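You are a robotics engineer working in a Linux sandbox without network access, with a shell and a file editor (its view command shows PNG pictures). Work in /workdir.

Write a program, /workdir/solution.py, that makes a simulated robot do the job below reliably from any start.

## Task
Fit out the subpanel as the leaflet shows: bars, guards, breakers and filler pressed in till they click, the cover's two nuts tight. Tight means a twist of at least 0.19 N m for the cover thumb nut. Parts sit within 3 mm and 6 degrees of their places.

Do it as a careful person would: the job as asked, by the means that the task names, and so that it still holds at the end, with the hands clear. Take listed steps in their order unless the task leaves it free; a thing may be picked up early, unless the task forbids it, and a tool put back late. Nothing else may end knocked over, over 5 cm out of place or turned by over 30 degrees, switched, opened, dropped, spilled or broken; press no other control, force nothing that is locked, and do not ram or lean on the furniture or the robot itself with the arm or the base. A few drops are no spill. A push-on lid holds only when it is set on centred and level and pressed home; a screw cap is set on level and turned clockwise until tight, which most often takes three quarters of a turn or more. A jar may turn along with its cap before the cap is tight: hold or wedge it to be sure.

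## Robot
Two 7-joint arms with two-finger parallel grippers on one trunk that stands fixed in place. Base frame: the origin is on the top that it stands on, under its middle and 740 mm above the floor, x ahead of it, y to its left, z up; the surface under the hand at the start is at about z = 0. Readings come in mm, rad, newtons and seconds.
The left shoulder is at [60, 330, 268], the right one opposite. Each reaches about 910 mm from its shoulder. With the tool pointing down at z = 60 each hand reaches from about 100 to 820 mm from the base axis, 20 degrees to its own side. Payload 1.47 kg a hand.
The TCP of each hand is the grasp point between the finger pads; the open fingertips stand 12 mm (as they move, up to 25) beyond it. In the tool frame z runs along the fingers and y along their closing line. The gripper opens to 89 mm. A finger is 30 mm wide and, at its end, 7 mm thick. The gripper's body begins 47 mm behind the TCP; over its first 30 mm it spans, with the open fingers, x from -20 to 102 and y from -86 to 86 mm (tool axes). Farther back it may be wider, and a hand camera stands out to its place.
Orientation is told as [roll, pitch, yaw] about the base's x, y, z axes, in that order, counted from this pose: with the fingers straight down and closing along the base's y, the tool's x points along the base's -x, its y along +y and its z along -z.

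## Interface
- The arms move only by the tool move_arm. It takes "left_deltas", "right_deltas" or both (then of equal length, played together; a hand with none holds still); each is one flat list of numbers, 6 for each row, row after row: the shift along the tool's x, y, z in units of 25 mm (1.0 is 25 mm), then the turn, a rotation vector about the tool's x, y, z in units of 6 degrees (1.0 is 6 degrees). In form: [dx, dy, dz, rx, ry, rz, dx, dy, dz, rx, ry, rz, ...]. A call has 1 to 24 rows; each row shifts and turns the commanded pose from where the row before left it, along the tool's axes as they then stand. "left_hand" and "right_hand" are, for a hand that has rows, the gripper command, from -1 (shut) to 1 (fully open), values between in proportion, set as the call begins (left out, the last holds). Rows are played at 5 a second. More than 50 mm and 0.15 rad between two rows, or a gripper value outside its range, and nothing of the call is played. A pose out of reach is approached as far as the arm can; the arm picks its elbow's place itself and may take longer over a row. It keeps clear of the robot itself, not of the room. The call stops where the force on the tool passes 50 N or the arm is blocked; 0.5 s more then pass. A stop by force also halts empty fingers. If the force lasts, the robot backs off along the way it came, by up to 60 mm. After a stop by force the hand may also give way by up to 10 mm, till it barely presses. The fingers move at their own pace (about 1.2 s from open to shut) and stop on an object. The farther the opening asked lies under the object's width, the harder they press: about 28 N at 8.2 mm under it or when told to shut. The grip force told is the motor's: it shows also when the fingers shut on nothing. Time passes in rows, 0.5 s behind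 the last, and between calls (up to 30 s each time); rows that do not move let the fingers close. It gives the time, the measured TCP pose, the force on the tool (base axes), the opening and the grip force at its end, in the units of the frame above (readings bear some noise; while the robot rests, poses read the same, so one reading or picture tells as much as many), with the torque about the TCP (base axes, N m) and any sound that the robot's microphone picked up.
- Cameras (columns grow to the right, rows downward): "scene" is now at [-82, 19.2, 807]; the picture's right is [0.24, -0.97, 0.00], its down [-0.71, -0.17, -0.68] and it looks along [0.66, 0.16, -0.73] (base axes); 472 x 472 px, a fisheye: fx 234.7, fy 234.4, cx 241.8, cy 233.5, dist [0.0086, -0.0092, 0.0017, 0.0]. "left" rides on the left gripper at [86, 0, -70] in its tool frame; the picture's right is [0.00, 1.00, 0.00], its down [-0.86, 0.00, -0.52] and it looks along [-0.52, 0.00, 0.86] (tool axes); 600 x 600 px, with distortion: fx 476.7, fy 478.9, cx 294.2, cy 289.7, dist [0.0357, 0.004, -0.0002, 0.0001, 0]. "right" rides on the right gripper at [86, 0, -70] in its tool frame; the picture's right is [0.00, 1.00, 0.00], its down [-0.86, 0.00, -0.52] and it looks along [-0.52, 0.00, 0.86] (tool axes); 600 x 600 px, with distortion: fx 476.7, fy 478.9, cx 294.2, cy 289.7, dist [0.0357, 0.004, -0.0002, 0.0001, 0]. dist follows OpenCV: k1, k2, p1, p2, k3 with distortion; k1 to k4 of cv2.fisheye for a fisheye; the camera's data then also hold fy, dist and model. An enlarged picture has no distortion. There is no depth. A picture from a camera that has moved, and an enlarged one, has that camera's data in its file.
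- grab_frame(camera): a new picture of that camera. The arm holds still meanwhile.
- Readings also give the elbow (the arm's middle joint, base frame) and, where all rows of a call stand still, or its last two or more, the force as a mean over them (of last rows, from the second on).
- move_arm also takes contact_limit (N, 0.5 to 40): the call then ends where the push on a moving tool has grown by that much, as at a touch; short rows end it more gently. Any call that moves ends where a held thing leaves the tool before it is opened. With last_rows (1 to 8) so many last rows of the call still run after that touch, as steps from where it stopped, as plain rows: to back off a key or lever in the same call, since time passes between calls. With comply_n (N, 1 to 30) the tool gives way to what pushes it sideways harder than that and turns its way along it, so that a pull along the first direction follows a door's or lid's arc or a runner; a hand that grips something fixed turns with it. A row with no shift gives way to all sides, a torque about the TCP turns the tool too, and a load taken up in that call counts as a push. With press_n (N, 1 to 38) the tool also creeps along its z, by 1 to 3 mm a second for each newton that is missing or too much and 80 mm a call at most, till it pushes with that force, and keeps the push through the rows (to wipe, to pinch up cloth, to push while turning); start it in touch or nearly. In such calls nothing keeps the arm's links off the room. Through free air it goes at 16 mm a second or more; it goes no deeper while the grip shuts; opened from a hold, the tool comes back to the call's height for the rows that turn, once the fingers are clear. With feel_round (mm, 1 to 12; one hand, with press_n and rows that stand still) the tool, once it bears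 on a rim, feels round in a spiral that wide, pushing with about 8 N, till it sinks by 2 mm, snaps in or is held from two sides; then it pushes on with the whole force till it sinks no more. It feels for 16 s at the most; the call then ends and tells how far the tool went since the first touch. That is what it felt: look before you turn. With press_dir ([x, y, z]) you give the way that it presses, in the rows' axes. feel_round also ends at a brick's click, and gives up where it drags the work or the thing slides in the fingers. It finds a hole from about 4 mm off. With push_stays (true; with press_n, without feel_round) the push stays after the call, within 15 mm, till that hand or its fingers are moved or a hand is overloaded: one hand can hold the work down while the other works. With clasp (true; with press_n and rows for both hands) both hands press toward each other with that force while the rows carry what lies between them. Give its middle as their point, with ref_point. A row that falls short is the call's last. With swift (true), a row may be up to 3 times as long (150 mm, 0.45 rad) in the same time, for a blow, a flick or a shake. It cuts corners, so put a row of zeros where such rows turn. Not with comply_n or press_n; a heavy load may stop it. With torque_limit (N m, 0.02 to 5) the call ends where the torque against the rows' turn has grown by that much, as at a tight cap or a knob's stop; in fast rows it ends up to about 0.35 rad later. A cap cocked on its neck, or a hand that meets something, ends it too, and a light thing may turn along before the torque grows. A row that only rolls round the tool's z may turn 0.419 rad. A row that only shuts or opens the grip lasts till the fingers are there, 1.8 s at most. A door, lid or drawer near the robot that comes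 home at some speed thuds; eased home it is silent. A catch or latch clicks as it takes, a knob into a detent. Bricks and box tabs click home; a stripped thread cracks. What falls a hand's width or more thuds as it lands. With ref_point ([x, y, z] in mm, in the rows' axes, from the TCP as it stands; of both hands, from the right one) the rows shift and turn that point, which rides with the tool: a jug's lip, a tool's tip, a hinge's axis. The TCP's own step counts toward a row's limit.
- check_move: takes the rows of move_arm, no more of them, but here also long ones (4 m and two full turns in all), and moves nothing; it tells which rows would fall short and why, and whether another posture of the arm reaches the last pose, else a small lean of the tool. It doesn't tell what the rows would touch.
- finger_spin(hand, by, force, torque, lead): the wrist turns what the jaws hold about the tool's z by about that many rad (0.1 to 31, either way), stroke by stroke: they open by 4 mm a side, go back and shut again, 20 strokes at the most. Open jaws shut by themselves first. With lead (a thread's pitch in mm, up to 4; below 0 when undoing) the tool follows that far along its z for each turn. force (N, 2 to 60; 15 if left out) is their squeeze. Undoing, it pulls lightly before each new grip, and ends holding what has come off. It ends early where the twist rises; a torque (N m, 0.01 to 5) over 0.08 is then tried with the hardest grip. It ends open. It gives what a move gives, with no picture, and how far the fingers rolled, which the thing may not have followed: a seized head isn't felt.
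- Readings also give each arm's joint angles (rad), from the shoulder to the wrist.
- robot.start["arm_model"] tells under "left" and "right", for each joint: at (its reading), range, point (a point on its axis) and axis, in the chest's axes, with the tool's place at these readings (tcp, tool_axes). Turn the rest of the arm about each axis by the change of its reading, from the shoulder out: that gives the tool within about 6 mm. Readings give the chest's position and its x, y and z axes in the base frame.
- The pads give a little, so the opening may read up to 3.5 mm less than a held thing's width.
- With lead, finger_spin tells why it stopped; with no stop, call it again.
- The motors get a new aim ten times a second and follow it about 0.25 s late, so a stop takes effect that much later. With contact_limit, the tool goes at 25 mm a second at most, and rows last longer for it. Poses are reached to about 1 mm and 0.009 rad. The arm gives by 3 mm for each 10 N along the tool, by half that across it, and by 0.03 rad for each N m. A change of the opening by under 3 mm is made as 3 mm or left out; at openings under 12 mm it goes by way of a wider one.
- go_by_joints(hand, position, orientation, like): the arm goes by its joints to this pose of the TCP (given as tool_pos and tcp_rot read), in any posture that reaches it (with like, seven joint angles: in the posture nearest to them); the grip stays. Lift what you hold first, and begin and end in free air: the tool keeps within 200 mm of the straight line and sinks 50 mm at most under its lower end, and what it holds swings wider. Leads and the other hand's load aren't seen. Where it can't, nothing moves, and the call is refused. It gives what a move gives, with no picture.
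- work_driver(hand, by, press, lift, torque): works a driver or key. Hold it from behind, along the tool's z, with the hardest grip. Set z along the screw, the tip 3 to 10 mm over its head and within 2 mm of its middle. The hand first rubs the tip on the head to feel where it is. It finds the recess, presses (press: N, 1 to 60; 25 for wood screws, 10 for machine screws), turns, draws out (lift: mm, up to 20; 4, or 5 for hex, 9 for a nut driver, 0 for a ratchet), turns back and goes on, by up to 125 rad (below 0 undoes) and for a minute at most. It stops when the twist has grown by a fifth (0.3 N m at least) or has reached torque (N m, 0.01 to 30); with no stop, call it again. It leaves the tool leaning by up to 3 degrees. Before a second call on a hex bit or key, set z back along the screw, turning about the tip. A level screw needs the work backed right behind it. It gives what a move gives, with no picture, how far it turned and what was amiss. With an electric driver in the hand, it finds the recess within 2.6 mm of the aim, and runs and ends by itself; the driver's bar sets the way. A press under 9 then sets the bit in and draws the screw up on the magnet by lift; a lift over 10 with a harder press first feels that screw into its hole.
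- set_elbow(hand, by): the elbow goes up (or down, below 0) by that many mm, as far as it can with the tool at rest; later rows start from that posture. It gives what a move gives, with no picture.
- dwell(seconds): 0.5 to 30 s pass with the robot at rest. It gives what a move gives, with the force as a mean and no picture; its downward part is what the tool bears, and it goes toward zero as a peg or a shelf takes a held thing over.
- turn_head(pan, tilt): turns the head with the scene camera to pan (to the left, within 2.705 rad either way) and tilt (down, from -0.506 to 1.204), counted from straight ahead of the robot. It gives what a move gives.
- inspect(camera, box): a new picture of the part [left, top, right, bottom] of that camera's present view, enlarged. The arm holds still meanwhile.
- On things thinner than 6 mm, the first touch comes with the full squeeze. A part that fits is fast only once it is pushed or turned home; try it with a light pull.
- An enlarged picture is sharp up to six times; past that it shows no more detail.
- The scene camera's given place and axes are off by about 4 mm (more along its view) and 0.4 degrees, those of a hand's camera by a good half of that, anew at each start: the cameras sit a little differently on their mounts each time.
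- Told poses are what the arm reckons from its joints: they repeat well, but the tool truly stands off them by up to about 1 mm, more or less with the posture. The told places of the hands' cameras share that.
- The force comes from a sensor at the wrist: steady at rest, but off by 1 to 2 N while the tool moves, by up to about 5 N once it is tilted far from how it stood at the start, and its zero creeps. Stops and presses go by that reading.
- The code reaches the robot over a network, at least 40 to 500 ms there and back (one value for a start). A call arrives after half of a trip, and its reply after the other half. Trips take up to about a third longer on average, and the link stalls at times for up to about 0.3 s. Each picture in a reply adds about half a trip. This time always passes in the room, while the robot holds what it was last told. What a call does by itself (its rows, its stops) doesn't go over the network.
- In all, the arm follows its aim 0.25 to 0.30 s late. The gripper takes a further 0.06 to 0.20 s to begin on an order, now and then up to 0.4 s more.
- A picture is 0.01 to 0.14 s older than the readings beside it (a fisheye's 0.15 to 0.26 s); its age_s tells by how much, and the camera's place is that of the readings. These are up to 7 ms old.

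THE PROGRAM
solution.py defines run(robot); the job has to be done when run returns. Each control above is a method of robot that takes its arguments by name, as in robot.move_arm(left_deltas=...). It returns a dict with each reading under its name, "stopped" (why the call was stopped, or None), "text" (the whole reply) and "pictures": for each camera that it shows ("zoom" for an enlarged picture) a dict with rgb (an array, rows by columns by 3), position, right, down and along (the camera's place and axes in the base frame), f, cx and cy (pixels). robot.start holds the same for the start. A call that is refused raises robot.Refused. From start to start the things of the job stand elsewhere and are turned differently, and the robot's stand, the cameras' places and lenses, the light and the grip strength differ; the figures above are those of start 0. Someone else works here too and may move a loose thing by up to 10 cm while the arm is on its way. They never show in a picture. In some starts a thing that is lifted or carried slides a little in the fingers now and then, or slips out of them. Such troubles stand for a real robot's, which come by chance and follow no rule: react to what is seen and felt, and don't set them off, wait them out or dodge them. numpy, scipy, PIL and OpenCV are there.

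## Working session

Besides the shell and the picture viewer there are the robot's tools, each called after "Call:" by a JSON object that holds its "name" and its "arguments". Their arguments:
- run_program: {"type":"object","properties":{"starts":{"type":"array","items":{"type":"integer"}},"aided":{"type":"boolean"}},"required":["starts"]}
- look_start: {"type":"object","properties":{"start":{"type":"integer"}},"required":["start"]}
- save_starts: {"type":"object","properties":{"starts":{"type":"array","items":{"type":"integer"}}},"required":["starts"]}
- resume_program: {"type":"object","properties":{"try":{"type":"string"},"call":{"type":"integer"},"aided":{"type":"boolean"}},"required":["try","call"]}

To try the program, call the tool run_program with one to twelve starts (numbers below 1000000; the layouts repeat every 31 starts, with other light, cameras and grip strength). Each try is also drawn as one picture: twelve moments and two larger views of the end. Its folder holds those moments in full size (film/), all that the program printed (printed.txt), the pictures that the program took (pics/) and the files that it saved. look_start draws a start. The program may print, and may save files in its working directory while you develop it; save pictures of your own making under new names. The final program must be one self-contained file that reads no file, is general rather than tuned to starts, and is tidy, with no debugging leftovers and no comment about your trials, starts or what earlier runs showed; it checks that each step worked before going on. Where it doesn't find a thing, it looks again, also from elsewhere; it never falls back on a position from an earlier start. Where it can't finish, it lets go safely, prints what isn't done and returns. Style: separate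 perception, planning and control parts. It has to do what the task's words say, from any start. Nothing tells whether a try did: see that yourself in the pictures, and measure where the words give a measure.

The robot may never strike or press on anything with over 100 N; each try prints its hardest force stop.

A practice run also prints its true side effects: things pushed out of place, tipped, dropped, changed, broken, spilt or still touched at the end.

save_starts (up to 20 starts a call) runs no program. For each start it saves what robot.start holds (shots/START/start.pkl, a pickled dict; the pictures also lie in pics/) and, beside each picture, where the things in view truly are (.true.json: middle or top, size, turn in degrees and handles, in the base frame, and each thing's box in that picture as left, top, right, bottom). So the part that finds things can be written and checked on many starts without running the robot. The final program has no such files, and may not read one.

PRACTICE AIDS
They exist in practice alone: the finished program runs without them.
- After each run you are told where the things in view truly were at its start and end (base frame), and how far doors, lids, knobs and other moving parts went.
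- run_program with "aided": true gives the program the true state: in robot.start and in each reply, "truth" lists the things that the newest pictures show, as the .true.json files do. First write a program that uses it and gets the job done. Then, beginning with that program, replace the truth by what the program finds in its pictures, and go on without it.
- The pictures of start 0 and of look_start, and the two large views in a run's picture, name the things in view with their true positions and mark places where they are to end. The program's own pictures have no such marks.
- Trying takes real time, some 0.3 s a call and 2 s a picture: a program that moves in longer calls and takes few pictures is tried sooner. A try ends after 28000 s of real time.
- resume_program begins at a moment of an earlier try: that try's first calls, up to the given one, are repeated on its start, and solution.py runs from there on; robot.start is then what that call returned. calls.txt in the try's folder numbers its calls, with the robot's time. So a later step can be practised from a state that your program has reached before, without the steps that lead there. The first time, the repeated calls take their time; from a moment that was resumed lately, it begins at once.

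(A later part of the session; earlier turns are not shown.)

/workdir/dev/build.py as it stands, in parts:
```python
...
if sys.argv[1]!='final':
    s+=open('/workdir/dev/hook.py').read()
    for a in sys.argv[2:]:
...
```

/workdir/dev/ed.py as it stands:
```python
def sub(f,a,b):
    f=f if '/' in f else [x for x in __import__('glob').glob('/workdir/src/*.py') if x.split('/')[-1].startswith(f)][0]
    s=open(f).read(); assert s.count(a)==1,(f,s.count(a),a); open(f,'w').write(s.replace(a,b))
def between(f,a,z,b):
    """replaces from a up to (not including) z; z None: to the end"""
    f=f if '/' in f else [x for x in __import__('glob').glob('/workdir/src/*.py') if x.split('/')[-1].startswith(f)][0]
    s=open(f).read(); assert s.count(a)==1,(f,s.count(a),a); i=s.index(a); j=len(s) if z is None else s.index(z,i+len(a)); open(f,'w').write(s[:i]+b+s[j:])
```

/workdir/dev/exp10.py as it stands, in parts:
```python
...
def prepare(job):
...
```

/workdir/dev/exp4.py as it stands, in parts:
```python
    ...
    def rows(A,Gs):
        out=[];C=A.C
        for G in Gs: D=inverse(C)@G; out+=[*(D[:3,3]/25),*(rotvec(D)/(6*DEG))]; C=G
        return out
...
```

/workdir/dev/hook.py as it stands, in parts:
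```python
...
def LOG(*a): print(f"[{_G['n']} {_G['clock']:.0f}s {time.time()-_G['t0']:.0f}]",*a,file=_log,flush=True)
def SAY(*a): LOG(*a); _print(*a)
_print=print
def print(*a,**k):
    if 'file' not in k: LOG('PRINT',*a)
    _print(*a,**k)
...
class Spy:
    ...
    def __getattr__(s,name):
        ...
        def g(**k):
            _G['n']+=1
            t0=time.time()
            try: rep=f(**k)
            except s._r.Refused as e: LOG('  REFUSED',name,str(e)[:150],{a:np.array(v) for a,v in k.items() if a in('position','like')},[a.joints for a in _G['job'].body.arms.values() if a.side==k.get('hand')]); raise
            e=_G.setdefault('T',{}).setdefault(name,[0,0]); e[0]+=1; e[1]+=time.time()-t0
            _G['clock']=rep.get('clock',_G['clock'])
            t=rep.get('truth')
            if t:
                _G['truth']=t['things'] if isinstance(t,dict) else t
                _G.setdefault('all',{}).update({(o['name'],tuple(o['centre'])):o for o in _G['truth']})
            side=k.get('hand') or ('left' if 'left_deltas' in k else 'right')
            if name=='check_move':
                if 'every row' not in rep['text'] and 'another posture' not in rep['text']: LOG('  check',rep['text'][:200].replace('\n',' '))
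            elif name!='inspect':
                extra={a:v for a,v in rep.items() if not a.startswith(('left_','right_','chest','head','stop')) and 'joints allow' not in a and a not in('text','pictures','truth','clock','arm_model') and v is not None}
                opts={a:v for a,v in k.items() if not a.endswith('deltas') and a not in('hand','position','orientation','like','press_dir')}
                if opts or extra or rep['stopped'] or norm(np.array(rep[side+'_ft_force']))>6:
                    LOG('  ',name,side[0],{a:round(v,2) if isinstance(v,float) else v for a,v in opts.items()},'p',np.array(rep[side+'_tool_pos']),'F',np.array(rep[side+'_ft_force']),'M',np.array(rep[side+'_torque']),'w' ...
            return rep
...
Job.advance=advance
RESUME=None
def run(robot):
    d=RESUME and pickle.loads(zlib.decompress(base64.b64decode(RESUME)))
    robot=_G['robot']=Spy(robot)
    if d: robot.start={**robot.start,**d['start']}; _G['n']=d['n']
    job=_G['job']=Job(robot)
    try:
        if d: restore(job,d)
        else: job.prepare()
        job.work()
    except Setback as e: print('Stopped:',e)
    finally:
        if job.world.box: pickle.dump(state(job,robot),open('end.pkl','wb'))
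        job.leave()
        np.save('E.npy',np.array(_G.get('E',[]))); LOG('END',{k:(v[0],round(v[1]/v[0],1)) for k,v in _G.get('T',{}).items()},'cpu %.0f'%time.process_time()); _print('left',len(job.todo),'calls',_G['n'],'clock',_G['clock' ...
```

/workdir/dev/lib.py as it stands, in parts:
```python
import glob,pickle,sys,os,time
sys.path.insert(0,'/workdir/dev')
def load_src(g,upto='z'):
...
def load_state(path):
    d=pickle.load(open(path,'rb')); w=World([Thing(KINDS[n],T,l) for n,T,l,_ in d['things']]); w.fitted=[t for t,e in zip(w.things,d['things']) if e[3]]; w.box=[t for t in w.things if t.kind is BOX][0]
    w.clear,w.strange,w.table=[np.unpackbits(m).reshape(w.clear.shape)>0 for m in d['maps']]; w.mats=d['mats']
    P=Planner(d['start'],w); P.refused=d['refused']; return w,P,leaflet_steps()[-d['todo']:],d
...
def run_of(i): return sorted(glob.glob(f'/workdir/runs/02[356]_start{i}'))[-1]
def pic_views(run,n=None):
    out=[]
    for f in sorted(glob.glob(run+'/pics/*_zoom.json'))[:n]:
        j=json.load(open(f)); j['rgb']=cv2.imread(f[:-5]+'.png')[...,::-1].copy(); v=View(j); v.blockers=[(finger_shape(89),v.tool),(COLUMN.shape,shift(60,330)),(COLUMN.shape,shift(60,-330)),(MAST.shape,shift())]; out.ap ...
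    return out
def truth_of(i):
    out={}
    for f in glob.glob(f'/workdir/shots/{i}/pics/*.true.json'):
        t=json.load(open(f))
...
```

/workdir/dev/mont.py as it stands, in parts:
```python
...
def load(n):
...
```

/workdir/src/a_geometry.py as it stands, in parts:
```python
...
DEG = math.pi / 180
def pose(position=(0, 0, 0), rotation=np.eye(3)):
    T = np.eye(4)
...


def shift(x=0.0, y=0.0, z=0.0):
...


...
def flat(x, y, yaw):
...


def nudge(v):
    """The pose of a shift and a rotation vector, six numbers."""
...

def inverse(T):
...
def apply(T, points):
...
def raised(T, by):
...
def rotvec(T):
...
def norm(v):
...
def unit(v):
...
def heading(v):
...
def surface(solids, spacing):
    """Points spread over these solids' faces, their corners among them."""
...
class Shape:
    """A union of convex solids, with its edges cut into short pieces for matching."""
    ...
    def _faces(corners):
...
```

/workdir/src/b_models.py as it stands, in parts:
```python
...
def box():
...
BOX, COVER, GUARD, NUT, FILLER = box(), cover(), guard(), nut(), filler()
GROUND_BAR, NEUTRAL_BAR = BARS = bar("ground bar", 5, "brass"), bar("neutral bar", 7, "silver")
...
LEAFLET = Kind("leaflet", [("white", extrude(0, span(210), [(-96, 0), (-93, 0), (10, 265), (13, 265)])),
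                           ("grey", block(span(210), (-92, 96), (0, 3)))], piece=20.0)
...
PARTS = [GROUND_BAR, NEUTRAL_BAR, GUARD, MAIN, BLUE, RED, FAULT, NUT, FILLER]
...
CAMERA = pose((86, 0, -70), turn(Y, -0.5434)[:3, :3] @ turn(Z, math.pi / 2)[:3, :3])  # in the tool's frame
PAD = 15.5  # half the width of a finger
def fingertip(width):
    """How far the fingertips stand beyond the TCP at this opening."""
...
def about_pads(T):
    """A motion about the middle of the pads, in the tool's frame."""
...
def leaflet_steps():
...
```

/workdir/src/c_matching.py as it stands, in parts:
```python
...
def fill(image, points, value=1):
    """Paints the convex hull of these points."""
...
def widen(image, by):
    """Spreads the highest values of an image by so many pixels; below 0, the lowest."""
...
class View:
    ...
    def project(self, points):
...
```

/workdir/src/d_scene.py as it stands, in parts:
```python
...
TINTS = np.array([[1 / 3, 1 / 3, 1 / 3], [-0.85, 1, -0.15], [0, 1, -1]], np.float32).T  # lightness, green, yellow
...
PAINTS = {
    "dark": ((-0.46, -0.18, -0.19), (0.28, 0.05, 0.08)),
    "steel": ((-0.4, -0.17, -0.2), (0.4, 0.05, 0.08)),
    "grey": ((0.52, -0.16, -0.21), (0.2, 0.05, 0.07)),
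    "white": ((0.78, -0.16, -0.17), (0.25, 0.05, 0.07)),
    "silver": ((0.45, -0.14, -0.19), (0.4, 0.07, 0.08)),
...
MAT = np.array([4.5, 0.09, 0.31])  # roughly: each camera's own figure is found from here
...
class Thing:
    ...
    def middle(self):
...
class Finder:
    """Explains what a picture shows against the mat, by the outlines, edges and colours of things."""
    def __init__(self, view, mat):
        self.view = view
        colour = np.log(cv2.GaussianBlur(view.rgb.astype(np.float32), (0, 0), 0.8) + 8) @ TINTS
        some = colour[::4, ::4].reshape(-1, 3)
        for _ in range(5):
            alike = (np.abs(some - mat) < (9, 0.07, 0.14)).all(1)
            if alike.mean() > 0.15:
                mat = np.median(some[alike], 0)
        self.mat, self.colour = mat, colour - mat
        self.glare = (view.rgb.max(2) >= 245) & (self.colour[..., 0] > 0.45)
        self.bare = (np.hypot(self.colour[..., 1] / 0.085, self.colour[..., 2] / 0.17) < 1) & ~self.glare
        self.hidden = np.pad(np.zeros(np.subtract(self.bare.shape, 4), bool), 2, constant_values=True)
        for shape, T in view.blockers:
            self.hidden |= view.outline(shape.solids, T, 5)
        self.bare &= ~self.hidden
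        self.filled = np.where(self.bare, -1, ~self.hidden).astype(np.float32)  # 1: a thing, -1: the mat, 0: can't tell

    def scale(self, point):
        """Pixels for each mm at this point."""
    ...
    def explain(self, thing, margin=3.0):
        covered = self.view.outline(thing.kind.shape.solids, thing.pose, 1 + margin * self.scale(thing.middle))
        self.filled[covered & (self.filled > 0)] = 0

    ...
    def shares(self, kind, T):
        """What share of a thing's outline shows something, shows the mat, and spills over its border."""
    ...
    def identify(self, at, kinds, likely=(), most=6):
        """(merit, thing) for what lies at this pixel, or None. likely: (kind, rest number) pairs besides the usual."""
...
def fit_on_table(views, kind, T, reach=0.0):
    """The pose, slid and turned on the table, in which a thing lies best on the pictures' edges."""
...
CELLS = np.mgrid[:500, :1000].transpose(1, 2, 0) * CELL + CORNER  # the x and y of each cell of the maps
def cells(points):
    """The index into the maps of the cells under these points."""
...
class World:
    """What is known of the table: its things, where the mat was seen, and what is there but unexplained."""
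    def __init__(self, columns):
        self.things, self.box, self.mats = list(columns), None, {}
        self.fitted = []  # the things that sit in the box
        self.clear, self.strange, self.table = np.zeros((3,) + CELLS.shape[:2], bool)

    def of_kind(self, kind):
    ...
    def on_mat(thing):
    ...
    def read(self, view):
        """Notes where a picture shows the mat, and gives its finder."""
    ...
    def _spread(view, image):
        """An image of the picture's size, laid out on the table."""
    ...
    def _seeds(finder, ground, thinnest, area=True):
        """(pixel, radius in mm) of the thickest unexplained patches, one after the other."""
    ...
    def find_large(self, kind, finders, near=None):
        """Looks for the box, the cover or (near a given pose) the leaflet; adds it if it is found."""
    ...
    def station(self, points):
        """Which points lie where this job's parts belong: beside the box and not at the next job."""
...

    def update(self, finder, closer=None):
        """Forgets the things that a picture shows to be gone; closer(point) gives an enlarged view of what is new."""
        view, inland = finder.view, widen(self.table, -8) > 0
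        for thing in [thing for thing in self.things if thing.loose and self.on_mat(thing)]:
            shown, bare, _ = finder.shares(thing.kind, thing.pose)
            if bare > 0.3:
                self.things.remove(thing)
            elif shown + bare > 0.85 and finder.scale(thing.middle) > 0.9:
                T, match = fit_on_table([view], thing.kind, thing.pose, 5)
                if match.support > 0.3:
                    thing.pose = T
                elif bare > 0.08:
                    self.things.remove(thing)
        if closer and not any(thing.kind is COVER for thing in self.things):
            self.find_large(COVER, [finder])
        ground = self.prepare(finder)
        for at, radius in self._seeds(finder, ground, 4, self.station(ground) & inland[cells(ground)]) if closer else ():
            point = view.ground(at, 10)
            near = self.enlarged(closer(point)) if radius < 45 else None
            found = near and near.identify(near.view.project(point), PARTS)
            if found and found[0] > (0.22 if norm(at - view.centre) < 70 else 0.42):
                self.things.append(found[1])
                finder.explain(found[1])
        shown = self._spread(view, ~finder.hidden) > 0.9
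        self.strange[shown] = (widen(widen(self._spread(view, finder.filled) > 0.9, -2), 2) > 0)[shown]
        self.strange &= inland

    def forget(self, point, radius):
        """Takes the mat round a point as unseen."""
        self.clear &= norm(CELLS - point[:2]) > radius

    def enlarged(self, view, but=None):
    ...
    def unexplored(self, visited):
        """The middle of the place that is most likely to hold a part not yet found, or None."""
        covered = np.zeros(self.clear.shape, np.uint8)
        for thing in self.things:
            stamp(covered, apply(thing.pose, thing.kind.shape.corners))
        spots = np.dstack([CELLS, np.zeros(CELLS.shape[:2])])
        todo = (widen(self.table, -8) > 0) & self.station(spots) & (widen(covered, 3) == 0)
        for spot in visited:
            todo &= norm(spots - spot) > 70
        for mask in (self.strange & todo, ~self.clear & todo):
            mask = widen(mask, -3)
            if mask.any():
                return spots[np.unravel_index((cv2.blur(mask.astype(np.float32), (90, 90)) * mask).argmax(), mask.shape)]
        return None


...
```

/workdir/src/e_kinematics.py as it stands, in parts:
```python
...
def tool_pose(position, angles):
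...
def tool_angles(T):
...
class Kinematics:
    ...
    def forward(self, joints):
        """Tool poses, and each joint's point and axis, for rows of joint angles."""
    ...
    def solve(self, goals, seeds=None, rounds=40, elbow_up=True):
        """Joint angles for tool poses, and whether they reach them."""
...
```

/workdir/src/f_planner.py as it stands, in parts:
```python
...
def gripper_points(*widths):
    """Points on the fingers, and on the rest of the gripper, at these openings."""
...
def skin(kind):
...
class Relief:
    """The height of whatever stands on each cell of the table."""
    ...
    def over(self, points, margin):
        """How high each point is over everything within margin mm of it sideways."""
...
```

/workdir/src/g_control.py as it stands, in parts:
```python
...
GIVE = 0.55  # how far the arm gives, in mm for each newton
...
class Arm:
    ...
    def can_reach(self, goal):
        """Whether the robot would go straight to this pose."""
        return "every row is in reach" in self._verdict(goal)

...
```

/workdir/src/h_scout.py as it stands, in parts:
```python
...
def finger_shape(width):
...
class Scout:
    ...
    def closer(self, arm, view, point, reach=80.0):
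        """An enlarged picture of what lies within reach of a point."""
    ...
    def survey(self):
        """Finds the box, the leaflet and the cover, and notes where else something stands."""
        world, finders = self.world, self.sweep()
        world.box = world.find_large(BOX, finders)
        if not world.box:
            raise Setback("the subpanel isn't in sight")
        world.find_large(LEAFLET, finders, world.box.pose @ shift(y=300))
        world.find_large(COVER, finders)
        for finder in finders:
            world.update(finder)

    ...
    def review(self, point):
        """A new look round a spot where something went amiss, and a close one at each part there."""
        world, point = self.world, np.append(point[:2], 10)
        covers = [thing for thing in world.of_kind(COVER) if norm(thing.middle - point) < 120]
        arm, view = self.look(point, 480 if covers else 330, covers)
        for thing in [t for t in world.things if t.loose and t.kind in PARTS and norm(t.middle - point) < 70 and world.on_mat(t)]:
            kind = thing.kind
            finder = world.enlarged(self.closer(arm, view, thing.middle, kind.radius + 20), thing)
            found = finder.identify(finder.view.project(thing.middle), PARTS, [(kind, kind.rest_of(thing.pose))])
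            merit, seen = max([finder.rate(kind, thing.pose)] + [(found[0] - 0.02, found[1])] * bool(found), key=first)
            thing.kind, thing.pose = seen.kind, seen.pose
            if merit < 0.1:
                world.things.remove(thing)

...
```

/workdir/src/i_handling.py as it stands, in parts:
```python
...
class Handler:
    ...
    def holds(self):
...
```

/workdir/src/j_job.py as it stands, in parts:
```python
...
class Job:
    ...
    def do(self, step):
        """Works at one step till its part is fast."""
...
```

```bash
cd /workdir && cp -r src src_bak3 && cat > /tmp/e1.py <<'EOF'
import sys; sys.path.insert(0,'/workdir/dev')
from ed import *
sub('d_',"1 + margin * self.scale(thing.middle))","1 + margin * self.scale(thing.pose[:3, 3]))")
sub('d_',"self.glare = (view.rgb.max(2) >= 245) & (self.colour[..., 0] > 0.45)","self.glare = (view.rgb.max(2) >= 225) & (self.colour[..., 0] > 0.5)")
sub('d_',"self.clear, self.strange, self.table = np.zeros((3,) + CELLS.shape[:2], bool)","self.clear, self.strange, self.suspect, self.table = np.zeros((4,) + CELLS.shape[:2], bool)")
between('d_',"    def update(self, finder, closer=None):","    def forget(",'''    def _recheck(self, finder):
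        """Follows the loose things that a picture shows a little moved, and forgets those that are gone."""
        for thing in [thing for thing in self.things if thing.loose and self.on_mat(thing)]:
            shown, bare, _ = finder.shares(thing.kind, thing.pose)
            if bare <= 0.3 and shown + bare > 0.85 and finder.scale(thing.middle) > 0.9:
                T, match = fit_on_table([finder.view], thing.kind, thing.pose, 5)
                if match.support > 0.3:
                    thing.pose = T
                if match.support > 0.3 or bare <= 0.08:
                    continue
            elif bare <= 0.3:
                continue
            self.things.remove(thing)
            self.forget(thing.middle, 110 + thing.kind.radius)

    def update(self, finder, closer=None):
        """Brings the things and the maps up to date by a picture; closer(point) gives an enlarged view of what is new."""
        view, inland = finder.view, widen(self.table, -8) > 0
        self._recheck(finder)
        if closer and not any(thing.kind is COVER for thing in self.things):
            self.find_large(COVER, [finder])
        ground, shown = self.prepare(finder), self._spread(view, ~finder.hidden) > 0.9
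        if closer:
            self.suspect &= ~shown
        for at, radius in self._seeds(finder, ground, 3, self.station(ground) & inland[cells(ground)]):
            point = view.ground(at, 10)
            near = self.enlarged(closer(point)) if closer and 3.5 < radius < 45 else None
            found = near and near.identify(near.view.project(point), PARTS)
            if found and found[0] > (0.22 if norm(at - view.centre) < 70 else 0.42):
                self.things.append(found[1])
                finder.explain(found[1])
            elif radius < 45:
                self.suspect |= norm(CELLS - point[:2]) < 10
        self.clear |= self._spread(view, finder.bare) > 0.9
        self.strange[shown] = (widen(widen(self._spread(view, finder.filled) > 0.9, -2), 2) > 0)[shown]
        self.strange &= inland & ~self.clear

''')
sub('d_',"for mask in (self.strange & todo, ~self.clear & todo):","for mask in (self.strange & todo, self.suspect & todo, ~self.clear & todo):")
sub('h_',"""        covers = [thing for thing in world.of_kind(COVER) if norm(thing.middle - point) < 120]
""","""        covers = [thing for thing in world.of_kind(COVER) if norm(thing.middle - point) < 120]
        world.forget(point, 140)
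""")
EOF
python3 /tmp/e1.py; ls runs | tail -50 | tr '\n' ' '; cat dev/exp7.py; python3 - <<'EOF'
import sys; sys.path.insert(0,'/workdir/dev')
from lib import *
for i in (4,19,22,30,3): print([ (o['name'],o['centre'],o.get('size'),o.get('turn')) for o in truth_of(i) if 'leaf' in o['name']])
EOF
```

```text
021_start96 022_start127 022_start3 022_start34 022_start65 022_start96 023_start0 023_start1 023_start10 023_start11 023_start12 023_start2 023_start4 023_start5 023_start6 023_start7 023_start8 023_start9 024_start1 025_start13 025_start14 025_start15 025_start16 025_start17 025_start18 025_start19 025_start20 025_start21 025_start22 025_start23 025_start24 026_start25 026_start26 026_start27 026_start28 026_start29 026_start3 026_start30 027_start0 027_start1 027_start2 027_start3 027_start4 027_start5 028_start0 028_start1 028_start2 028_start3 028_start4 028_start5 NAMES={'neutral bar':NEUTRAL_BAR,'ground bar':GROUND_BAR,'lug guard':GUARD,'main breaker':MAIN,'blue-handled breaker':BLUE,'red-handled breaker':RED,'ground fault breaker':FAULT,'filler plate':FILLER,'cover thumb nut':NUT,'subpanel cover':COVER}
def work(job):
    w=job.world; out=[]; used=[]
    for o in _G.get('all',{}).values():
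        if o['name'] not in NAMES: continue
        c=np.array(o['centre']); th=min(w.things,key=lambda t:norm(t.middle[:2]-c[:2])); e=th.middle-c
        if norm(e[:2])>30: out.append('MISS %s %s'%(o['name'],c)); continue
        used.append(th)
        if th.kind is not NAMES[o['name']] or abs(e[2])>1.2 or norm(e)>5: out.append('BAD %s as %s %s'%(o['name'],th.kind.name,e))
    out+=['EXTRA %s %s'%(t.kind.name,t.middle) for t in w.things if t.loose and t not in used]
    SAY('CHECK',len(used),out); job.todo.clear; pickle.dump(state(job,_G['robot']),open('s0.pkl','wb'))
Job.work=work
Job.leave=lambda s:None
[]
[('subpanel leaflet', [618.0, -96.0, 133.0], [420.0, 193.0, 265.0], None)]
[('subpanel leaflet', [620.0, -157.0, 133.0], [420.0, 193.0, 265.0], None)]
[('subpanel leaflet', [634.0, 30.0, 133.0], [420.0, 193.0, 265.0], None)]
[('subpanel leaflet', [634.0, -20.0, 133.0], [420.0, 193.0, 265.0], None)]
```

```bash
cd /workdir && export OMP_NUM_THREADS=1 OPENBLAS_NUM_THREADS=1 && cat > /tmp/e2.py <<'EOF'
import sys; sys.path.insert(0,'/workdir/dev')
from ed import *
between('d_',"    def _recheck(self, finder):","    def update(",'''    def _recheck(self, finder):
        """Follows the loose things that a picture shows a little moved, and forgets those that are gone."""
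        for thing in [thing for thing in self.things if thing.loose and self.on_mat(thing)]:
            shown, bare, _ = finder.shares(thing.kind, thing.pose)
            gone = bare > 0.3
            if not gone and shown + bare > 0.85 and finder.scale(thing.middle) > 0.9:
                T, match = fit_on_table([finder.view], thing.kind, thing.pose, 5)
                gone = match.support <= 0.3 and bare > 0.08
                if match.support > 0.3:
                    thing.pose = T
            if gone:
                self.things.remove(thing)
                self.forget(thing.middle, 110 + thing.kind.radius)

''')
EOF
python3 /tmp/e2.py; cat > dev/t_leaf.py <<'EOF'
import sys,copy; sys.path.insert(0,'/workdir/dev')
from lib import *
for i in map(int,sys.argv[1:]):
    tr=[o for o in truth_of(i) if 'leaf' in o['name']]
    if not tr: continue
    w,P,_,d=load_state(f'states/L{i}.pkl'); th=[t for t in w.things if t.kind is LEAFLET]
    if not th: print(i,'none'); continue
    th=th[0]; c=np.array(tr[0]['centre'])
    views=pic_views(run_of(i),7); fs=[Finder(v,MAT) for v in views]
    sil=[]
    for f in fs:
        v=copy.copy(f.view); v.tone=cv2.GaussianBlur(np.dstack([f.bare.astype(np.float32)*0.3]*3),(0,0),1.0); sil.append(v)
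    t0=time.process_time()
    T,m=fit_on_table(sil,LEAFLET,th.pose,25); T,m=fit_on_table(sil,LEAFLET,T,5)
    T2,m2=fit_on_table(views,LEAFLET,th.pose,25); T2,m2=fit_on_table(views,LEAFLET,T2,5)
    print(i,'old',(th.middle-c)[:2],'sil',(apply(T,LEAFLET.middle)-c)[:2],'%.2f'%m.support,'multi',(apply(T2,LEAFLET.middle)-c)[:2],'%.1fs'%(time.process_time()-t0),flush=True)
EOF
python3 dev/t_leaf.py $(seq 0 15) > /tmp/a.txt & python3 dev/t_leaf.py $(seq 16 30); wait; cat /tmp/a.txt
```

```text
16 old [1.6  3.59] sil [0.17 2.36] 0.31 multi [-1.38 -0.33] 0.3s
17 old [1.98 1.89] sil [ 0.05 -1.07] 0.25 multi [0.04 3.76] 0.3s
18 old [ 1.7  -9.63] sil [ 2.8  -0.38] 0.36 multi [3.64 0.79] 0.3s
19 old [-0.6  13.43] sil [-0.78  0.25] 0.33 multi [3.7  0.46] 0.3s
21 old [0.25 2.12] sil [-0.22  0.58] 0.47 multi [0.93 0.83] 0.3s
22 old [  1.9  -12.93] sil [ 1.37 -2.93] 0.26 multi [ 1.31 -1.94] 0.3s
24 old [3.29 2.44] sil [ 1.19 -0.76] 0.32 multi [ 2.32 -1.08] 0.3s
26 old [-0.43  2.77] sil [1.77 3.69] 0.46 multi [3.24 2.9 ] 0.2s
27 old [1.1  0.84] sil [ 0.13 -0.19] 0.27 multi [1.52 0.59] 0.3s
28 old [ 3.82 -3.55] sil [ 2.15 -2.71] 0.33 multi [ 8.32 -2.26] 0.3s
29 old [-1.91 -2.01] sil [-2.53 -0.82] 0.35 multi [3.35 3.67] 0.3s
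30 old [ 2.68 14.34] sil [1.74 0.62] 0.40 multi [2.83 2.21] 0.3s
2 old [-3.55  9.47] sil [-4.58 -0.74] 0.31 multi [1.1  0.71] 0.3s
3 old [ 0.37 -9.8 ] sil [-1.31  0.66] 0.44 multi [-0.31  1.68] 0.3s
5 old [-0.37  0.98] sil [-1.29  1.81] 0.40 multi [5.51 0.94] 0.3s
7 old [-1.63 -3.72] sil [-2.61 -1.02] 0.30 multi [6.33 0.24] 0.2s
8 old [ 3.34 10.69] sil [-0.51  1.71] 0.34 multi [4.36 1.92] 0.3s
11 old [-3.69 12.19] sil [-4.08 -0.75] 0.44 multi [2.11 0.75] 0.2s
12 old [ 0.12 -1.56] sil [-0.32 -0.71] 0.52 multi [ 0.8  -1.59] 0.3s
13 old [ 2.49 -2.47] sil [-1.08 -3.  ] 0.31 multi [ 2.49 -3.1 ] 0.3s
14 old [ 3.26 -0.49] sil [-1.8  -0.76] 0.30 multi [ 3.37 -0.12] 0.3s
```

```bash
cd /workdir && export OMP_NUM_THREADS=1 OPENBLAS_NUM_THREADS=1 && cat > /tmp/e3.py <<'EOF'
import sys; sys.path.insert(0,'/workdir/dev')
from ed import *
sub('h_',"""        world.find_large(LEAFLET, finders, world.box.pose @ shift(y=300))
""","""        leaflet = world.find_large(LEAFLET, finders, world.box.pose @ shift(y=300))
        for reach in (25, 5) if leaflet else ():  # in one picture alone, its print passes for its edge
            leaflet.pose = fit_on_table([finder.view for finder in finders], LEAFLET, leaflet.pose, reach)[0]
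""")
EOF
python3 /tmp/e3.py; python3 - <<'EOF'
import sys; sys.path.insert(0,'/workdir/dev')
from lib import *
s=pickle.load(open('shots/3/start.pkl','rb')); print({k:(v if k not in('pictures','arm_model','text','truth') else '...') for k,v in s.items()})
w,P,_,d=load_state('states/L3.pkl'); print(CELLS[w.table].min(0),CELLS[w.table].max(0),w.mats)
EOF
ls shots | tr '\n' ' '; grep -h "finger_spin" runs/0[12]*/log.txt | tail -4 | cut -c1-400; grep -h "heard" runs/0[12]*/log.txt | tail -3 | cut -c1-300; cat runs/026_start3/pics/*zoom.json | head -c 700
```

```text
{'stopped': None, 'text': '...', 'clock': 0.0, 'left_tool_pos': [419.2, 271.8, 330.3], 'left_tcp_rot': [0.0, 0.0, 0.0], 'left_ft_force': [0.0, 0.0, 0.0], 'left_torque': [0.0, 0.0, 0.0], 'left_width': 88.8, 'left_grip_force': 0.1, 'left_joint angles': [1.253, -0.637, -0.796, 2.108, -0.44, 1.517, -2.55], 'left_elbow': [50.0, 479.0, 525.1], 'right_tool_pos': [459.8, -55.2, 348.9], 'right_tcp_rot': [0.0, 0.0, 0.0], 'right_ft_force': [0.0, 0.0, 0.0], 'right_torque': [0.0, 0.0, 0.0], 'right_width': 88.8, 'right_grip_force': 0.0, 'right_joint angles': [0.539, 0.026, 0.065, 1.665, -0.002, 1.452, -2.536], 'right_elbow': [110.1, -295.9, 560.0], 'chest position': [0.1, 0.0, 267.8], 'chest axes': [[1.0, -0.0002, 0.0], [0.0002, 1.0, 0.0], [0.0, 0.0, 1.0]], 'head pan, tilt': [0.229, 1.14], 'pictures': '...', 'arm_model': '...'}
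[ -60. -744.] [744. 508.] {'right': array([4.51, 0.08, 0.32], dtype=float32), 'left': array([4.38, 0.07, 0.33], dtype=float32)}
0 1 10 11 12 127 13 14 15 16 17 18 19 2 20 21 22 23 24 25 26 27 28 29 3 30 4 5 6 7 8 9 96 [151 194s 661]    finger_spin l {'by': 25, 'force': 15, 'torque': 0.25, 'lead': 1.0} p [ 386.9 -154.   102.9] F [0.2 0.1 0.3] M [-0.01  0.03  0.01] w 36.4 {'fingers rolled': 18.326, 'strokes': 7} 
[152 256s 876]    finger_spin l {'by': 25, 'force': 15, 'torque': 0.25, 'lead': 1.0} p [ 386.  -154.2  101.9] F [0.1 0.2 0.2] M [-0.02  0.01  0.01] w 34.4 {'fingers rolled': 15.708, 'strokes': 6} 
[153 291s 988]    finger_spin l {'by': 25, 'force': 15, 'torque': 0.25, 'lead': 1.0} p [ 386.  -153.6  101.9] F [ 0.2 -0.1  0.3] M [0.03 0.02 0.01] w 34.4 {'fingers rolled': 4.259, 'strokes': 4} the twist at the wrist rose to the torque asked for
[215 465s 1478] END {'go_by_joints': (49, 10.2), 'check_move': (20, 2.1), 'inspect': (24, 2.4), 'move_arm': (42, 5.7), 'finger_spin': (3, 181.0)} cpu 91
[190 214s 780]    move_arm l {} p [333.4  -0.9 109.6] F [-5.1  4.9 21.4] M [-0.01  0.04  0.01] w 8.8 {'heard': 'snap'} 
[239 301s 1055]    move_arm l {} p [ 330.5 -109.2   89.9] F [ 0.6 -1.6 25.9] M [0.17 0.24 0.03] w 42.0 {'heard': 'snap'} 
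[233 272s 953]    move_arm l {} p [ 394.8 -115.4   80.9] F [-0.8  2.2 26.8] M [0.02 0.08 0.03] w 0.0 {'heard': 'snap'} 
{"position": [386.5, -101.1, 541.2], "right": [0.5712, -0.8207, 0.0002], "down": [-0.8207, -0.5712, -0.0029], "along": [0.0024, 0.0015, -1.0], "f": 491.5, "cx": 294.2, "cy": 289.7, "age_s": 0.081}{"position": [453.0, -399.6, 541.0], "right": [-0.177, -0.9842, 0.0012], "down": [-0.9842, 0.177, 0.0028], "along": [-0.0029, -0.0007, -1.0], "f": 491.5, "cx": 294.2, "cy": 289.7, "age_s": 0.083}{"position": [163.5, -55.4, 539.9], "right": [-0.9657, -0.2598, 0.0031], "down": [-0.2598, 0.9657, -0.0018], "along": [-0.0026, -0.0025, -1.0], "f": 491.5, "cx": 294.2, "cy": 289.7, "age_s": 0.086}{"position": [421.9, 161.5, 539.7], "right": [-0.421, -0.907, -0.0022], "down": [-0.9071, 0.421, 0.0031], "along
```

```bash
cd /workdir && export OMP_NUM_THREADS=1 OPENBLAS_NUM_THREADS=1 && cat > dev/mock.py <<'EOF'
"""mock.py layout [seed] [slip=p] [slide=p] [move=p] [skip=n] [fresh]: the job's logic against a crude stand-in for the robot"""
import sys,os; sys.path.insert(0,'/workdir/dev')
from lib import *
args=dict(a.split('=') if '=' in a else (a,1) for a in sys.argv[2:]); L=sys.argv[1]
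rng=np.random.default_rng(int(args.get('seed',0)))
TW,TP,_,D=load_state(f'/workdir/states/L{L}.pkl' if L.isdigit() else L)
START=pickle.load(open(f'/workdir/shots/{L if L.isdigit() else 3}/start.pkl','rb'))
out=f'/tmp/mock{os.path.basename(L)}_{args.get("seed",0)}'; os.system(f'rm -rf {out}; mkdir -p {out}'); os.chdir(out)
exec(open('/workdir/dev/hook.py').read())
if 'pics' not in args: draw_match=keep=lambda *a,**k:None
UN=np.linalg.inv(TINTS)
def rgb_of(p): return np.exp((MAT+(np.array(PAINTS[p][0]) if p else 0))@UN)-8
@functools.cache
def polys(shape):
    out=[]
    for n,s in enumerate(shape.solids):
        for f in Shape._faces(s):
            out.append((n,f,s[np.abs(s@f[:3]+f[3])<1e-3]))
    return out
LIGHT=unit(np.array([0.35,0.55,0.75]))
def render(cam,f,c,items):
    N=900; k=1.5; f=f*k; c=(np.array(c)+.5)*k-.5
    u,v=np.meshgrid((np.arange(N,dtype='f4')-c[0])/f,(np.arange(N,dtype='f4')-c[1])/f); R=cam[:3,:3].astype('f4')
    dz=np.minimum(R[2,0]*u+R[2,1]*v+R[2,2],-1e-3); zb=-cam[2,3]/dz
    x=cam[0,3]+zb*(R[0,0]*u+R[0,1]*v+R[0,2]); y=cam[1,3]+zb*(R[1,0]*u+R[1,1]*v+R[1,2])
    lo,hi=CELLS[TW.table].min(0)+10,CELLS[TW.table].max(0)-10
    im=np.where(((x>lo[0])&(x<hi[0])&(y>lo[1])&(y<hi[1]))[...,None],rgb_of(None),np.array([120,100,90])).astype('f4'); zb=zb+0.3
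    for shape,paints,T in items:
        M=inverse(cam)@T
        for n,fa,pts in polys(shape):
            nn=M[:3,:3]@fa[:3]; p=apply(M,pts); d=nn@p[0]
            if d>=0 or p[:,2].min()<15: continue
            px=p[:,:2]/p[:,2:]*f+c; a=np.clip(np.floor(px.min(0)).astype(int),0,N); b=np.clip(np.ceil(px.max(0)).astype(int)+1,0,N)
            if (b<=a).any(): continue
            m=np.zeros((b[1]-a[1],b[0]-a[0]),'u1'); fill(m,px-a); sl=(slice(a[1],b[1]),slice(a[0],b[0]))
            z=d/np.minimum(nn[0]*u[sl]+nn[1]*v[sl]+nn[2],-1e-4); m=(m>0)&(z<zb[sl]); zb[sl][m]=z[m]
            sh=0.78+0.3*(T[:3,:3]@fa[:3])@LIGHT+0.006*(pts[:,2].mean()%23-11)
            if shape in (GROUND_BAR.shape,NEUTRAL_BAR.shape) and n: sh*=0.6
            im[sl][m]=rgb_of(paints[n])*sh
    im=cv2.resize(im,(600,600),interpolation=cv2.INTER_AREA)
    return np.clip(im+rng.normal(0,1,im.shape),0,255).astype('u1')
class Mock:
    class Refused(Exception): pass
    def __init__(s):
        s.start=dict(START); s.start.update(D['start']); s.things=[Thing(t.kind,t.pose.copy(),t.loose) for t in TW.things]; s.box=TW.box.pose; s.steps=leaflet_steps(); s.clock=0
        s.a={}
        for side in ('left','right'):
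            K=TP.arms[side]; T=tool_pose(START[side+'_tool_pos'],START[side+'_tcp_rot']); q=K.solve(T,np.array(START[side+'_joint angles']),20,False)[0][0]
            s.a[side]=dict(aim=T,tool=T,q=q,w=89.,F=0.,held=None,rel=None,K=K)
        s.turned=0; s.heard=None; s.hits=set(); s.events=Counter()
    def reply(s,stopped=None,**more):
        r=dict(stopped=stopped,text='',clock=s.clock,heard=s.heard,**more); s.heard=None; s.clock+=0.9
        for side,a in s.a.items(): r.update({side+'_tool_pos':a['tool'][:3,3].round(1).tolist(),side+'_tcp_rot':tool_angles(a['tool']),side+'_joint angles':a['q'].tolist(),side+'_width':round(a['w'],1),side+'_ft_force':[0,0,round(a['F'],1)],side+'_torque':[0,0,0]})
        return r
    def seat_of(s,th,T):
        for st in s.steps:
            if st.kind is th.kind:
                S=s.box@st.seat
                for tw in th.kind.twins:
                    if norm((S@tw-T)[:2,3])<2.5 and norm(rotvec(inverse(S@tw)@T))<(0.14 if th.kind is NUT else 0.06): return S@tw
    def under(s,pts,but):
        """how deep these points are in something"""
        deep=max(0,-pts[:,2].min()); what='table'
        for t in s.things:
            if t is but or norm(t.middle[:2]-pts[:,:2]).min()>t.kind.radius: continue
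            q=apply(inverse(t.pose),pts); q=q[((q>t.kind.shape.low)&(q<t.kind.shape.high)).all(1)]; q=q[t.kind.shape.holds(q,-0.4)] if len(q) else q
            if len(q):
                up=t.pose[2,:3]; d=next((d for d in np.arange(0.25,30,0.5) if not t.kind.shape.holds(q+d*up,-0.4).any()),30)
                if d>deep: deep,what=d,t
        return deep,what
    def contact(s,a,T):
        th=a['held']; deep,what=s.under(apply(T,np.vstack(gripper_points(round(a['w']+0.5)))),th)
        if isinstance(what,Thing) and what.kind in PARTS and a['w']<3 and (S:=s.seat_of(what,what.pose)) is not None: return deep,(what,S)
        if deep>0.5: return deep,'gripper on '+(what if isinstance(what,str) else what.kind.name)
        if th:
            P=T@a['rel']; S=s.seat_of(th,P)
            if S is not None: return max(0,S[2,3]+(0 if th.kind is COVER or not th.loose else 6 if th.kind is NUT else 1.5)-P[2,3]),(th,S)
            deep,what=s.under(apply(P,skin(th.kind)),th)
            return deep,None if what=='table' else 'load on '+what.kind.name
        return 0,None
    def drop(s,a,tumble):
        th=a['held']; a['held']=None; k=th.kind; S=s.seat_of(th,th.pose)
        if not th.loose: return
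        if S is not None and th.pose[2,3]-S[2,3]<12: th.pose=raised(S,0 if k is COVER else 6 if k is NUT else 1.5); s.turned=0; return
        low=apply(th.pose,k.shape.corners)[:,2].min(); m=th.middle
        if low>6 and not tumble: SAY('MOCK let go high',k.name,low)
        if tumble and low>15 and k is not COVER: T=flat(*(m[:2]+rng.normal(0,20,2)),rng.uniform(0,7))@k.rests[rng.integers(min(3,len(k.rests)))]
        else:
            R=max(((r@inverse(tw)) for r in k.rests for tw in k.twins),key=lambda r:r[2,:3]@th.pose[2,:3]); M=th.pose@inverse(R); T=flat(*m[:2],heading(M[:,0]))@R
        for _ in range(200):
            if s.under(apply(raised(T,0.1),skin(k)),th)[0]<0.3 and s.under(apply(raised(T,3),skin(k)),th)[0]<0.3 and (np.abs(apply(inverse(s.box),apply(T,k.shape.corners))[:,:2])>(165,125)).any(1).all(): break
            if not tumble: SAY('MOCK set down on something',k.name); break
            T=shift(*rng.normal(0,12,2))@T
        th.pose=T
    def hand(s,a,w):
        if a['held']:
            if w>a['w']+1: s.drop(a,False); a['w']=w
            return
        for t in s.things if w<a['w'] else ():
            if t.kind in PARTS+[COVER]:
                p=apply(inverse(a['tool'])@t.pose,fine(t.kind)); p=p[(np.abs(p[:,0])<PAD)&(p[:,2]<fingertip(min(89,np.ptp(p[:,1]),a['w']))-0.6)&(p[:,2]>-20)&(np.abs(p[:,1])<a['w']/2)]
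                if len(p)>3 and np.ptp(p[:,1])>w:
                    p=apply(inverse(a['tool'])@t.pose,fine(t.kind))
                    for width in np.arange(a['w'],w,-0.5):
                        q=p[(np.abs(p[:,0])<PAD)&(p[:,2]<fingertip(width))&(p[:,2]>-20)&(np.abs(p[:,1])<a['w']/2)]
                        if len(q) and np.ptp(q[:,1])>=width:
                            a['held']=t; a['w']=width-0.3; a['rel']=shift(y=-(q[:,1].max()+q[:,1].min())/2)@inverse(a['tool'])@t.pose; t.pose=a['tool']@a['rel']
                            a['slip']=rng.uniform(30,500) if rng.random()<float(args.get('slip',0)) else 1e9; a['slide']=rng.uniform(30,300) if rng.random()<float(args.get('slide',0)) else 1e9
                            return
        a['w']=w
    def go(s,a,T,limit):
        """one small step; gives why it stopped"""
        way=norm(T[:3,3]-a['aim'][:3,3]); a['aim']=T; deep,what=s.contact(a,T); a['F']=deep/GIVE; a['tool']=raised(T,deep)
        if isinstance(what,tuple) and what[0].kind not in (COVER,NUT) and a['F']>24 and what[0].loose:
            what[0].loose=False; what[0].pose=what[1]; s.heard='snap'; a['tool']=raised(T,deep-1.5)
        if isinstance(what,str) and (what,_G['n']) not in s.hits: s.hits.add((what,_G['n'])); SAY('MOCK HIT',what,'%.1f'%deep,T[:3,3],'guarded' if limit else 'UNGUARDED')
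        if a['held'] and a['held'].loose:
            a['held'].pose=a['tool']@a['rel']; a['slip']-=way; a['slide']-=way
            if a['slide']<0 and not deep: a['slide']=1e9; a['rel']=about_pads(nudge(rng.normal(0,1,6)*(2,0,1.5,0,0.06,0)))@a['rel']; LOG('MOCK slide')
            if a['slip']<0 and (np.abs(apply(inverse(s.box),a['held'].middle)[:2])>(150,110)).any(): k=a['held']; s.drop(a,True); a['w']=max(0,a['w']-12); SAY('MOCK slip',k.kind.name,k.middle); return 'the held thing has left the tool'
        if limit and a['F']-a['F0']>limit: return 'the force on the tool changed by as much as was asked'
        if a['F']>50: SAY('MOCK FORCE STOP'); a['aim']=a['tool']; a['F']=0; return 'the force on the tool passed 50 N'
    def poses(s,a,rows):
        T=a['aim']; out=[]
        for r in np.reshape(rows,(-1,6)): T=T@nudge(r*([25]*3+[6*DEG]*3)); out.append(T)
        return out
    def move_arm(s,contact_limit=None,**k):
        side='left' if 'left_deltas' in k else 'right'; a=s.a[side]; a['F0']=a['F']; rows=np.reshape(k[side+'_deltas'],(-1,6)); stop=None
        assert len(rows)<=24 and norm(rows[:,:3]).max()<=2 and norm(rows[:,3:]).max()*6*DEG<=0.15
        if side+'_hand' in k: s.hand(a,(k[side+'_hand']+1)*44.5); s.clock+=0.8
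        for T in s.poses(a,rows):
            q,ok=a['K'].solve(T,a['q'],10,False)
            if not ok[0]: SAY('MOCK out of reach'); a['aim']=a['tool']; break
            a['q']=q[0]; A=a['aim']; d=np.append((inverse(A)@T)[:3,3],rotvec(inverse(A)@T)); s.clock+=max(0.2,norm(d[:3])/25*bool(contact_limit))
            n=max(1,math.ceil(norm(d[:3])/(12 if not s.contact(a,T)[0] else 0.7)))
            for j in range(1,n+1):
                stop=s.go(a,A@nudge(d*j/n),contact_limit)
                if stop: a['aim']=a['tool'] if 'asked' not in stop else a['aim']; return s.reply(stop)
        return s.reply()
    def check_move(s,**k):
        side='left' if 'left_deltas' in k else 'right'; a=s.a[side]; q=a['q']; good=True
        for T in s.poses(a,k[side+'_deltas']): q,ok=a['K'].solve(T,q,20,False); good&=ok[0]
        return dict(text='every row is in reach' if good else 'another posture')
    def go_by_joints(s,hand,position,orientation,like):
        a=s.a[hand]; T=tool_pose(position,orientation); q,ok=a['K'].solve(T,np.array(like),20,False); a['F0']=0
        if not ok[0]: raise s.Refused('no posture')
        if not a['held'] and rng.random()<float(args.get('move',0)):
            t=min([t for t in s.things if t.loose and TW.on_mat(t)],key=lambda t:norm(t.middle[:2]-T[:2,3]),default=None)
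            if t and norm(t.middle[:2]-T[:2,3])<50 and T[2,3]<230:
                for _ in range(50):
                    P=pose(t.middle)@flat(*rng.uniform(-70,70,2),rng.normal(0,0.3))@pose(-t.middle)@t.pose; pts=apply(P,skin(t.kind))
                    if Relief(World([o for o in s.things if o is not t])).over(pts*(1,1,0),20).min()>=0 and TW.table[cells(pts)].all(): t.pose=P; SAY('MOCK moved',t.kind.name,t.middle); break
        s.clock+=1.2+np.abs(q[0]-a['q']).max()*1.1
        for p in np.linspace(a['q'],q[0],3+int(np.abs(q[0]-a['q']).max()/0.06)):
            a['q']=p; stop=s.go(a,a['K'].forward(p)[0][0],None)
            if stop: a['aim']=a['tool']; return s.reply(stop)
        s.go(a,T,None); return s.reply()
    def finger_spin(s,hand,by,**k):
        a=s.a[hand]; t=min((t for t in s.things if t.kind is NUT),key=lambda t:norm(t.middle-a['tool'][:3,3])); S=s.seat_of(t,t.pose); s.clock+=60; a['w']=34
        if S is None or norm((t.middle-a['tool'][:3,3])[:2])>3: return s.reply()
        d=min(2.9,t.pose[2,3]-S[2,3]); t.pose=raised(t.pose,-d); a['aim']=a['tool']=raised(a['aim'],-d); t.loose=d>2.8
        return s.reply(None if t.loose else 'the twist at the wrist rose to the torque asked for')
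    def inspect(s,camera,box):
        cam=s.a[camera]['tool']@CAMERA; k=600/(box[2]-box[0]); f=477*k; c=(np.array([294.2,289.7])-box[:2]+.5)*k-.5
        items=[(t.kind.shape,t.kind.paints,t.pose) for t in s.things]+[(finger_shape(round(a['w'])),['dark']*9,a['tool']) for a in [s.a[camera]]]
        return s.reply(pictures=dict(zoom=dict(rgb=render(cam,f,c,items),f=f,cx=c[0],cy=c[1],right=cam[:3,0],down=cam[:3,1],along=cam[:3,2],position=cam[:3,3])))
@functools.cache
def fine(kind): return surface(kind.shape.solids,2.5)
R=Mock()
if 'fresh' not in args:
    for a in D['arms']: D['arms'][a]=(np.eye(4),a=='left',np.eye(4))
    n=int(args.get('skip',0)); D['mats']={k:MAT for k in D['mats']}
    for st in leaflet_steps()[:n]:
        i=next(i for i,e in enumerate(D['things']) if e[0]==st.kind.name and e[2]); D['things'][i]=(st.kind.name,R.box@st.seat,False,True); R.things[i]=Thing(st.kind,R.box@st.seat,False); D['todo']-=1
    RESUME=base64.b64encode(zlib.compress(pickle.dumps(D)))
run(R)
print('MOCK END',L,'loose:',[t.kind.name for t in R.things if t.loose and t.kind is not COVER],'cpu %.0f'%time.process_time())
EOF
python3 - <<'EOF'
import sys; sys.path.insert(0,'/workdir/dev')
from ed import *
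h='/workdir/dev/hook.py'
sub(h,"        else: job.prepare()\n        job.work()\n","        else: job.prepare(); LOG('FOUND',Counter(t.kind.name for t in job.world.things if t.loose))\n        job.work()\n")
sub(h,"RESUME=None\n",'''RESUME=None
import traceback
class TimeUp(BaseException): pass
def work(s):
    _G['failed']=[]
    while s.todo and len(_G['failed'])<3:
        if time.time()-_G['t0']>LIMIT: print('TIME UP'); return
        try: s.do(s.todo[0])
        except Exception as e:
            print('FAILED',s.todo[0].name,repr(e)[:200]); LOG(traceback.format_exc()); _G['failed'].append(s.todo[0].name)
            if s.body.load: return
        s.todo.pop(0)
Job.work=work
LIMIT=6600
''')
sub(h,"_print('left',len(job.todo),","_print('left',len(job.todo),'failed',_G.get('failed'),")
EOF
(timeout 560 python3 dev/mock.py 3 > /tmp/m3.txt 2>&1 &) ; timeout 560 python3 dev/mock.py 5 fresh 2>&1 | tail -30; tail -30 /tmp/m3.txt
```

```text
MOCK FORCE STOP
MOCK HIT gripper on blue breaker 0.8 [537.46 -22.09  88.49] UNGUARDED
blue breaker in bay 3: the force on the tool passed 50 N
MOCK HIT load on box 18.2 [329.37 298.18 101.64] UNGUARDED
MOCK HIT load on box 20.8 [328.6  298.27  99.41] UNGUARDED
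MOCK HIT load on box 18.8 [329.3  298.19 101.45] UNGUARDED
MOCK HIT load on box 20.2 [324.95 298.7   88.91] UNGUARDED
MOCK HIT load on box 24.2 [322.54 298.99  82.69] UNGUARDED
MOCK FORCE STOP
MOCK HIT gripper on blue breaker 0.8 [537.59 -21.96  88.5 ] UNGUARDED
blue breaker in bay 3: the force on the tool passed 50 N
MOCK HIT load on box 18.2 [329.34 297.98 101.54] UNGUARDED
MOCK HIT load on box 20.8 [328.57 298.07  99.31] UNGUARDED
MOCK HIT load on box 18.2 [329.28 297.99 101.34] UNGUARDED
MOCK HIT load on box 18.2 [324.92 298.51  88.81] UNGUARDED
MOCK HIT load on box 23.8 [322.52 298.79  82.59] UNGUARDED
MOCK FORCE STOP
MOCK HIT gripper on blue breaker 0.8 [537.5  -22.05  88.65] UNGUARDED
blue breaker in bay 3: the force on the tool passed 50 N
FAILED blue breaker in bay 3 Setback('giving up on the blue breaker in bay 3')
Not done: blue breaker in bay 6
Not done: red breaker in bay 4
Not done: red breaker in bay 5
Not done: ground fault breaker
Not done: cover
Not done: far nut
Not done: near nut
Not done: filler
left 8 failed ['ground bar', 'main breaker', 'blue breaker in bay 3'] calls 1009 clock 1661.6126634742466 real 335
MOCK END 5 loose: ['ground fault breaker', 'red breaker', 'ground bar', 'blue breaker', 'red breaker', 'nut', 'blue breaker', 'nut', 'main breaker', 'filler'] cpu 331
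MOCK HIT load on box 14.8 [330.34 -75.   103.64] UNGUARDED
MOCK HIT load on box 19.8 [329.59 -73.87  99.77] UNGUARDED
MOCK HIT load on box 16.8 [329.98 -74.45 101.78] UNGUARDED
MOCK HIT load on box 23.8 [328.96 -72.94  96.57] UNGUARDED
MOCK HIT load on box 25.2 [328.6  -72.39  95.33] UNGUARDED
MOCK HIT load on box 15.2 [328.6  -72.4  105.18] UNGUARDED
MOCK HIT load on box 5.2 [328.6  -72.4  115.18] UNGUARDED
MOCK HIT gripper on blue breaker 0.8 [442.52 283.48  88.79] UNGUARDED
blue breaker in bay 6: a move fell short by 13 mm
MOCK HIT load on box 18.8 [329.84 -75.59 100.28] UNGUARDED
MOCK HIT load on box 19.2 [329.73 -75.42  99.71] UNGUARDED
MOCK HIT load on box 18.2 [329.88 -75.65 100.49] UNGUARDED
MOCK FORCE STOP
MOCK HIT load on box 0.2 [328.32 -73.29 120.15] UNGUARDED
MOCK HIT load on box 19.2 [323.52 -66.08  96.07] UNGUARDED
MOCK HIT load on box 18.8 [329.88 -75.34 100.27] UNGUARDED
MOCK HIT load on box 19.2 [329.77 -75.18  99.7 ] UNGUARDED
MOCK HIT load on box 18.2 [329.92 -75.4  100.48] UNGUARDED
MOCK FORCE STOP
MOCK HIT load on box 0.2 [328.35 -73.05 120.14] UNGUARDED
MOCK HIT load on box 19.2 [323.55 -65.84  96.06] UNGUARDED
MOCK HIT load on box 11.2 [330.65 -75.08  98.56] UNGUARDED
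MOCK HIT load on box 12.2 [329.92 -73.98  94.78] UNGUARDED
MOCK HIT load on box 21.2 [330.33 -74.6   96.9 ] UNGUARDED
MOCK HIT load on box 26.2 [329.47 -73.31  93.12] UNGUARDED
MOCK HIT load on box 12.8 [329.46 -73.31 106.82] UNGUARDED
MOCK HIT load on box 2.8 [329.46 -73.31 116.82] UNGUARDED
MOCK HIT gripper on blue breaker 0.8 [442.45 283.31  88.78] UNGUARDED
blue breaker in bay 6: a move fell short by 10 mm
MOCK HIT load on box 18.2 [329.82 -75.38 100.87]
```

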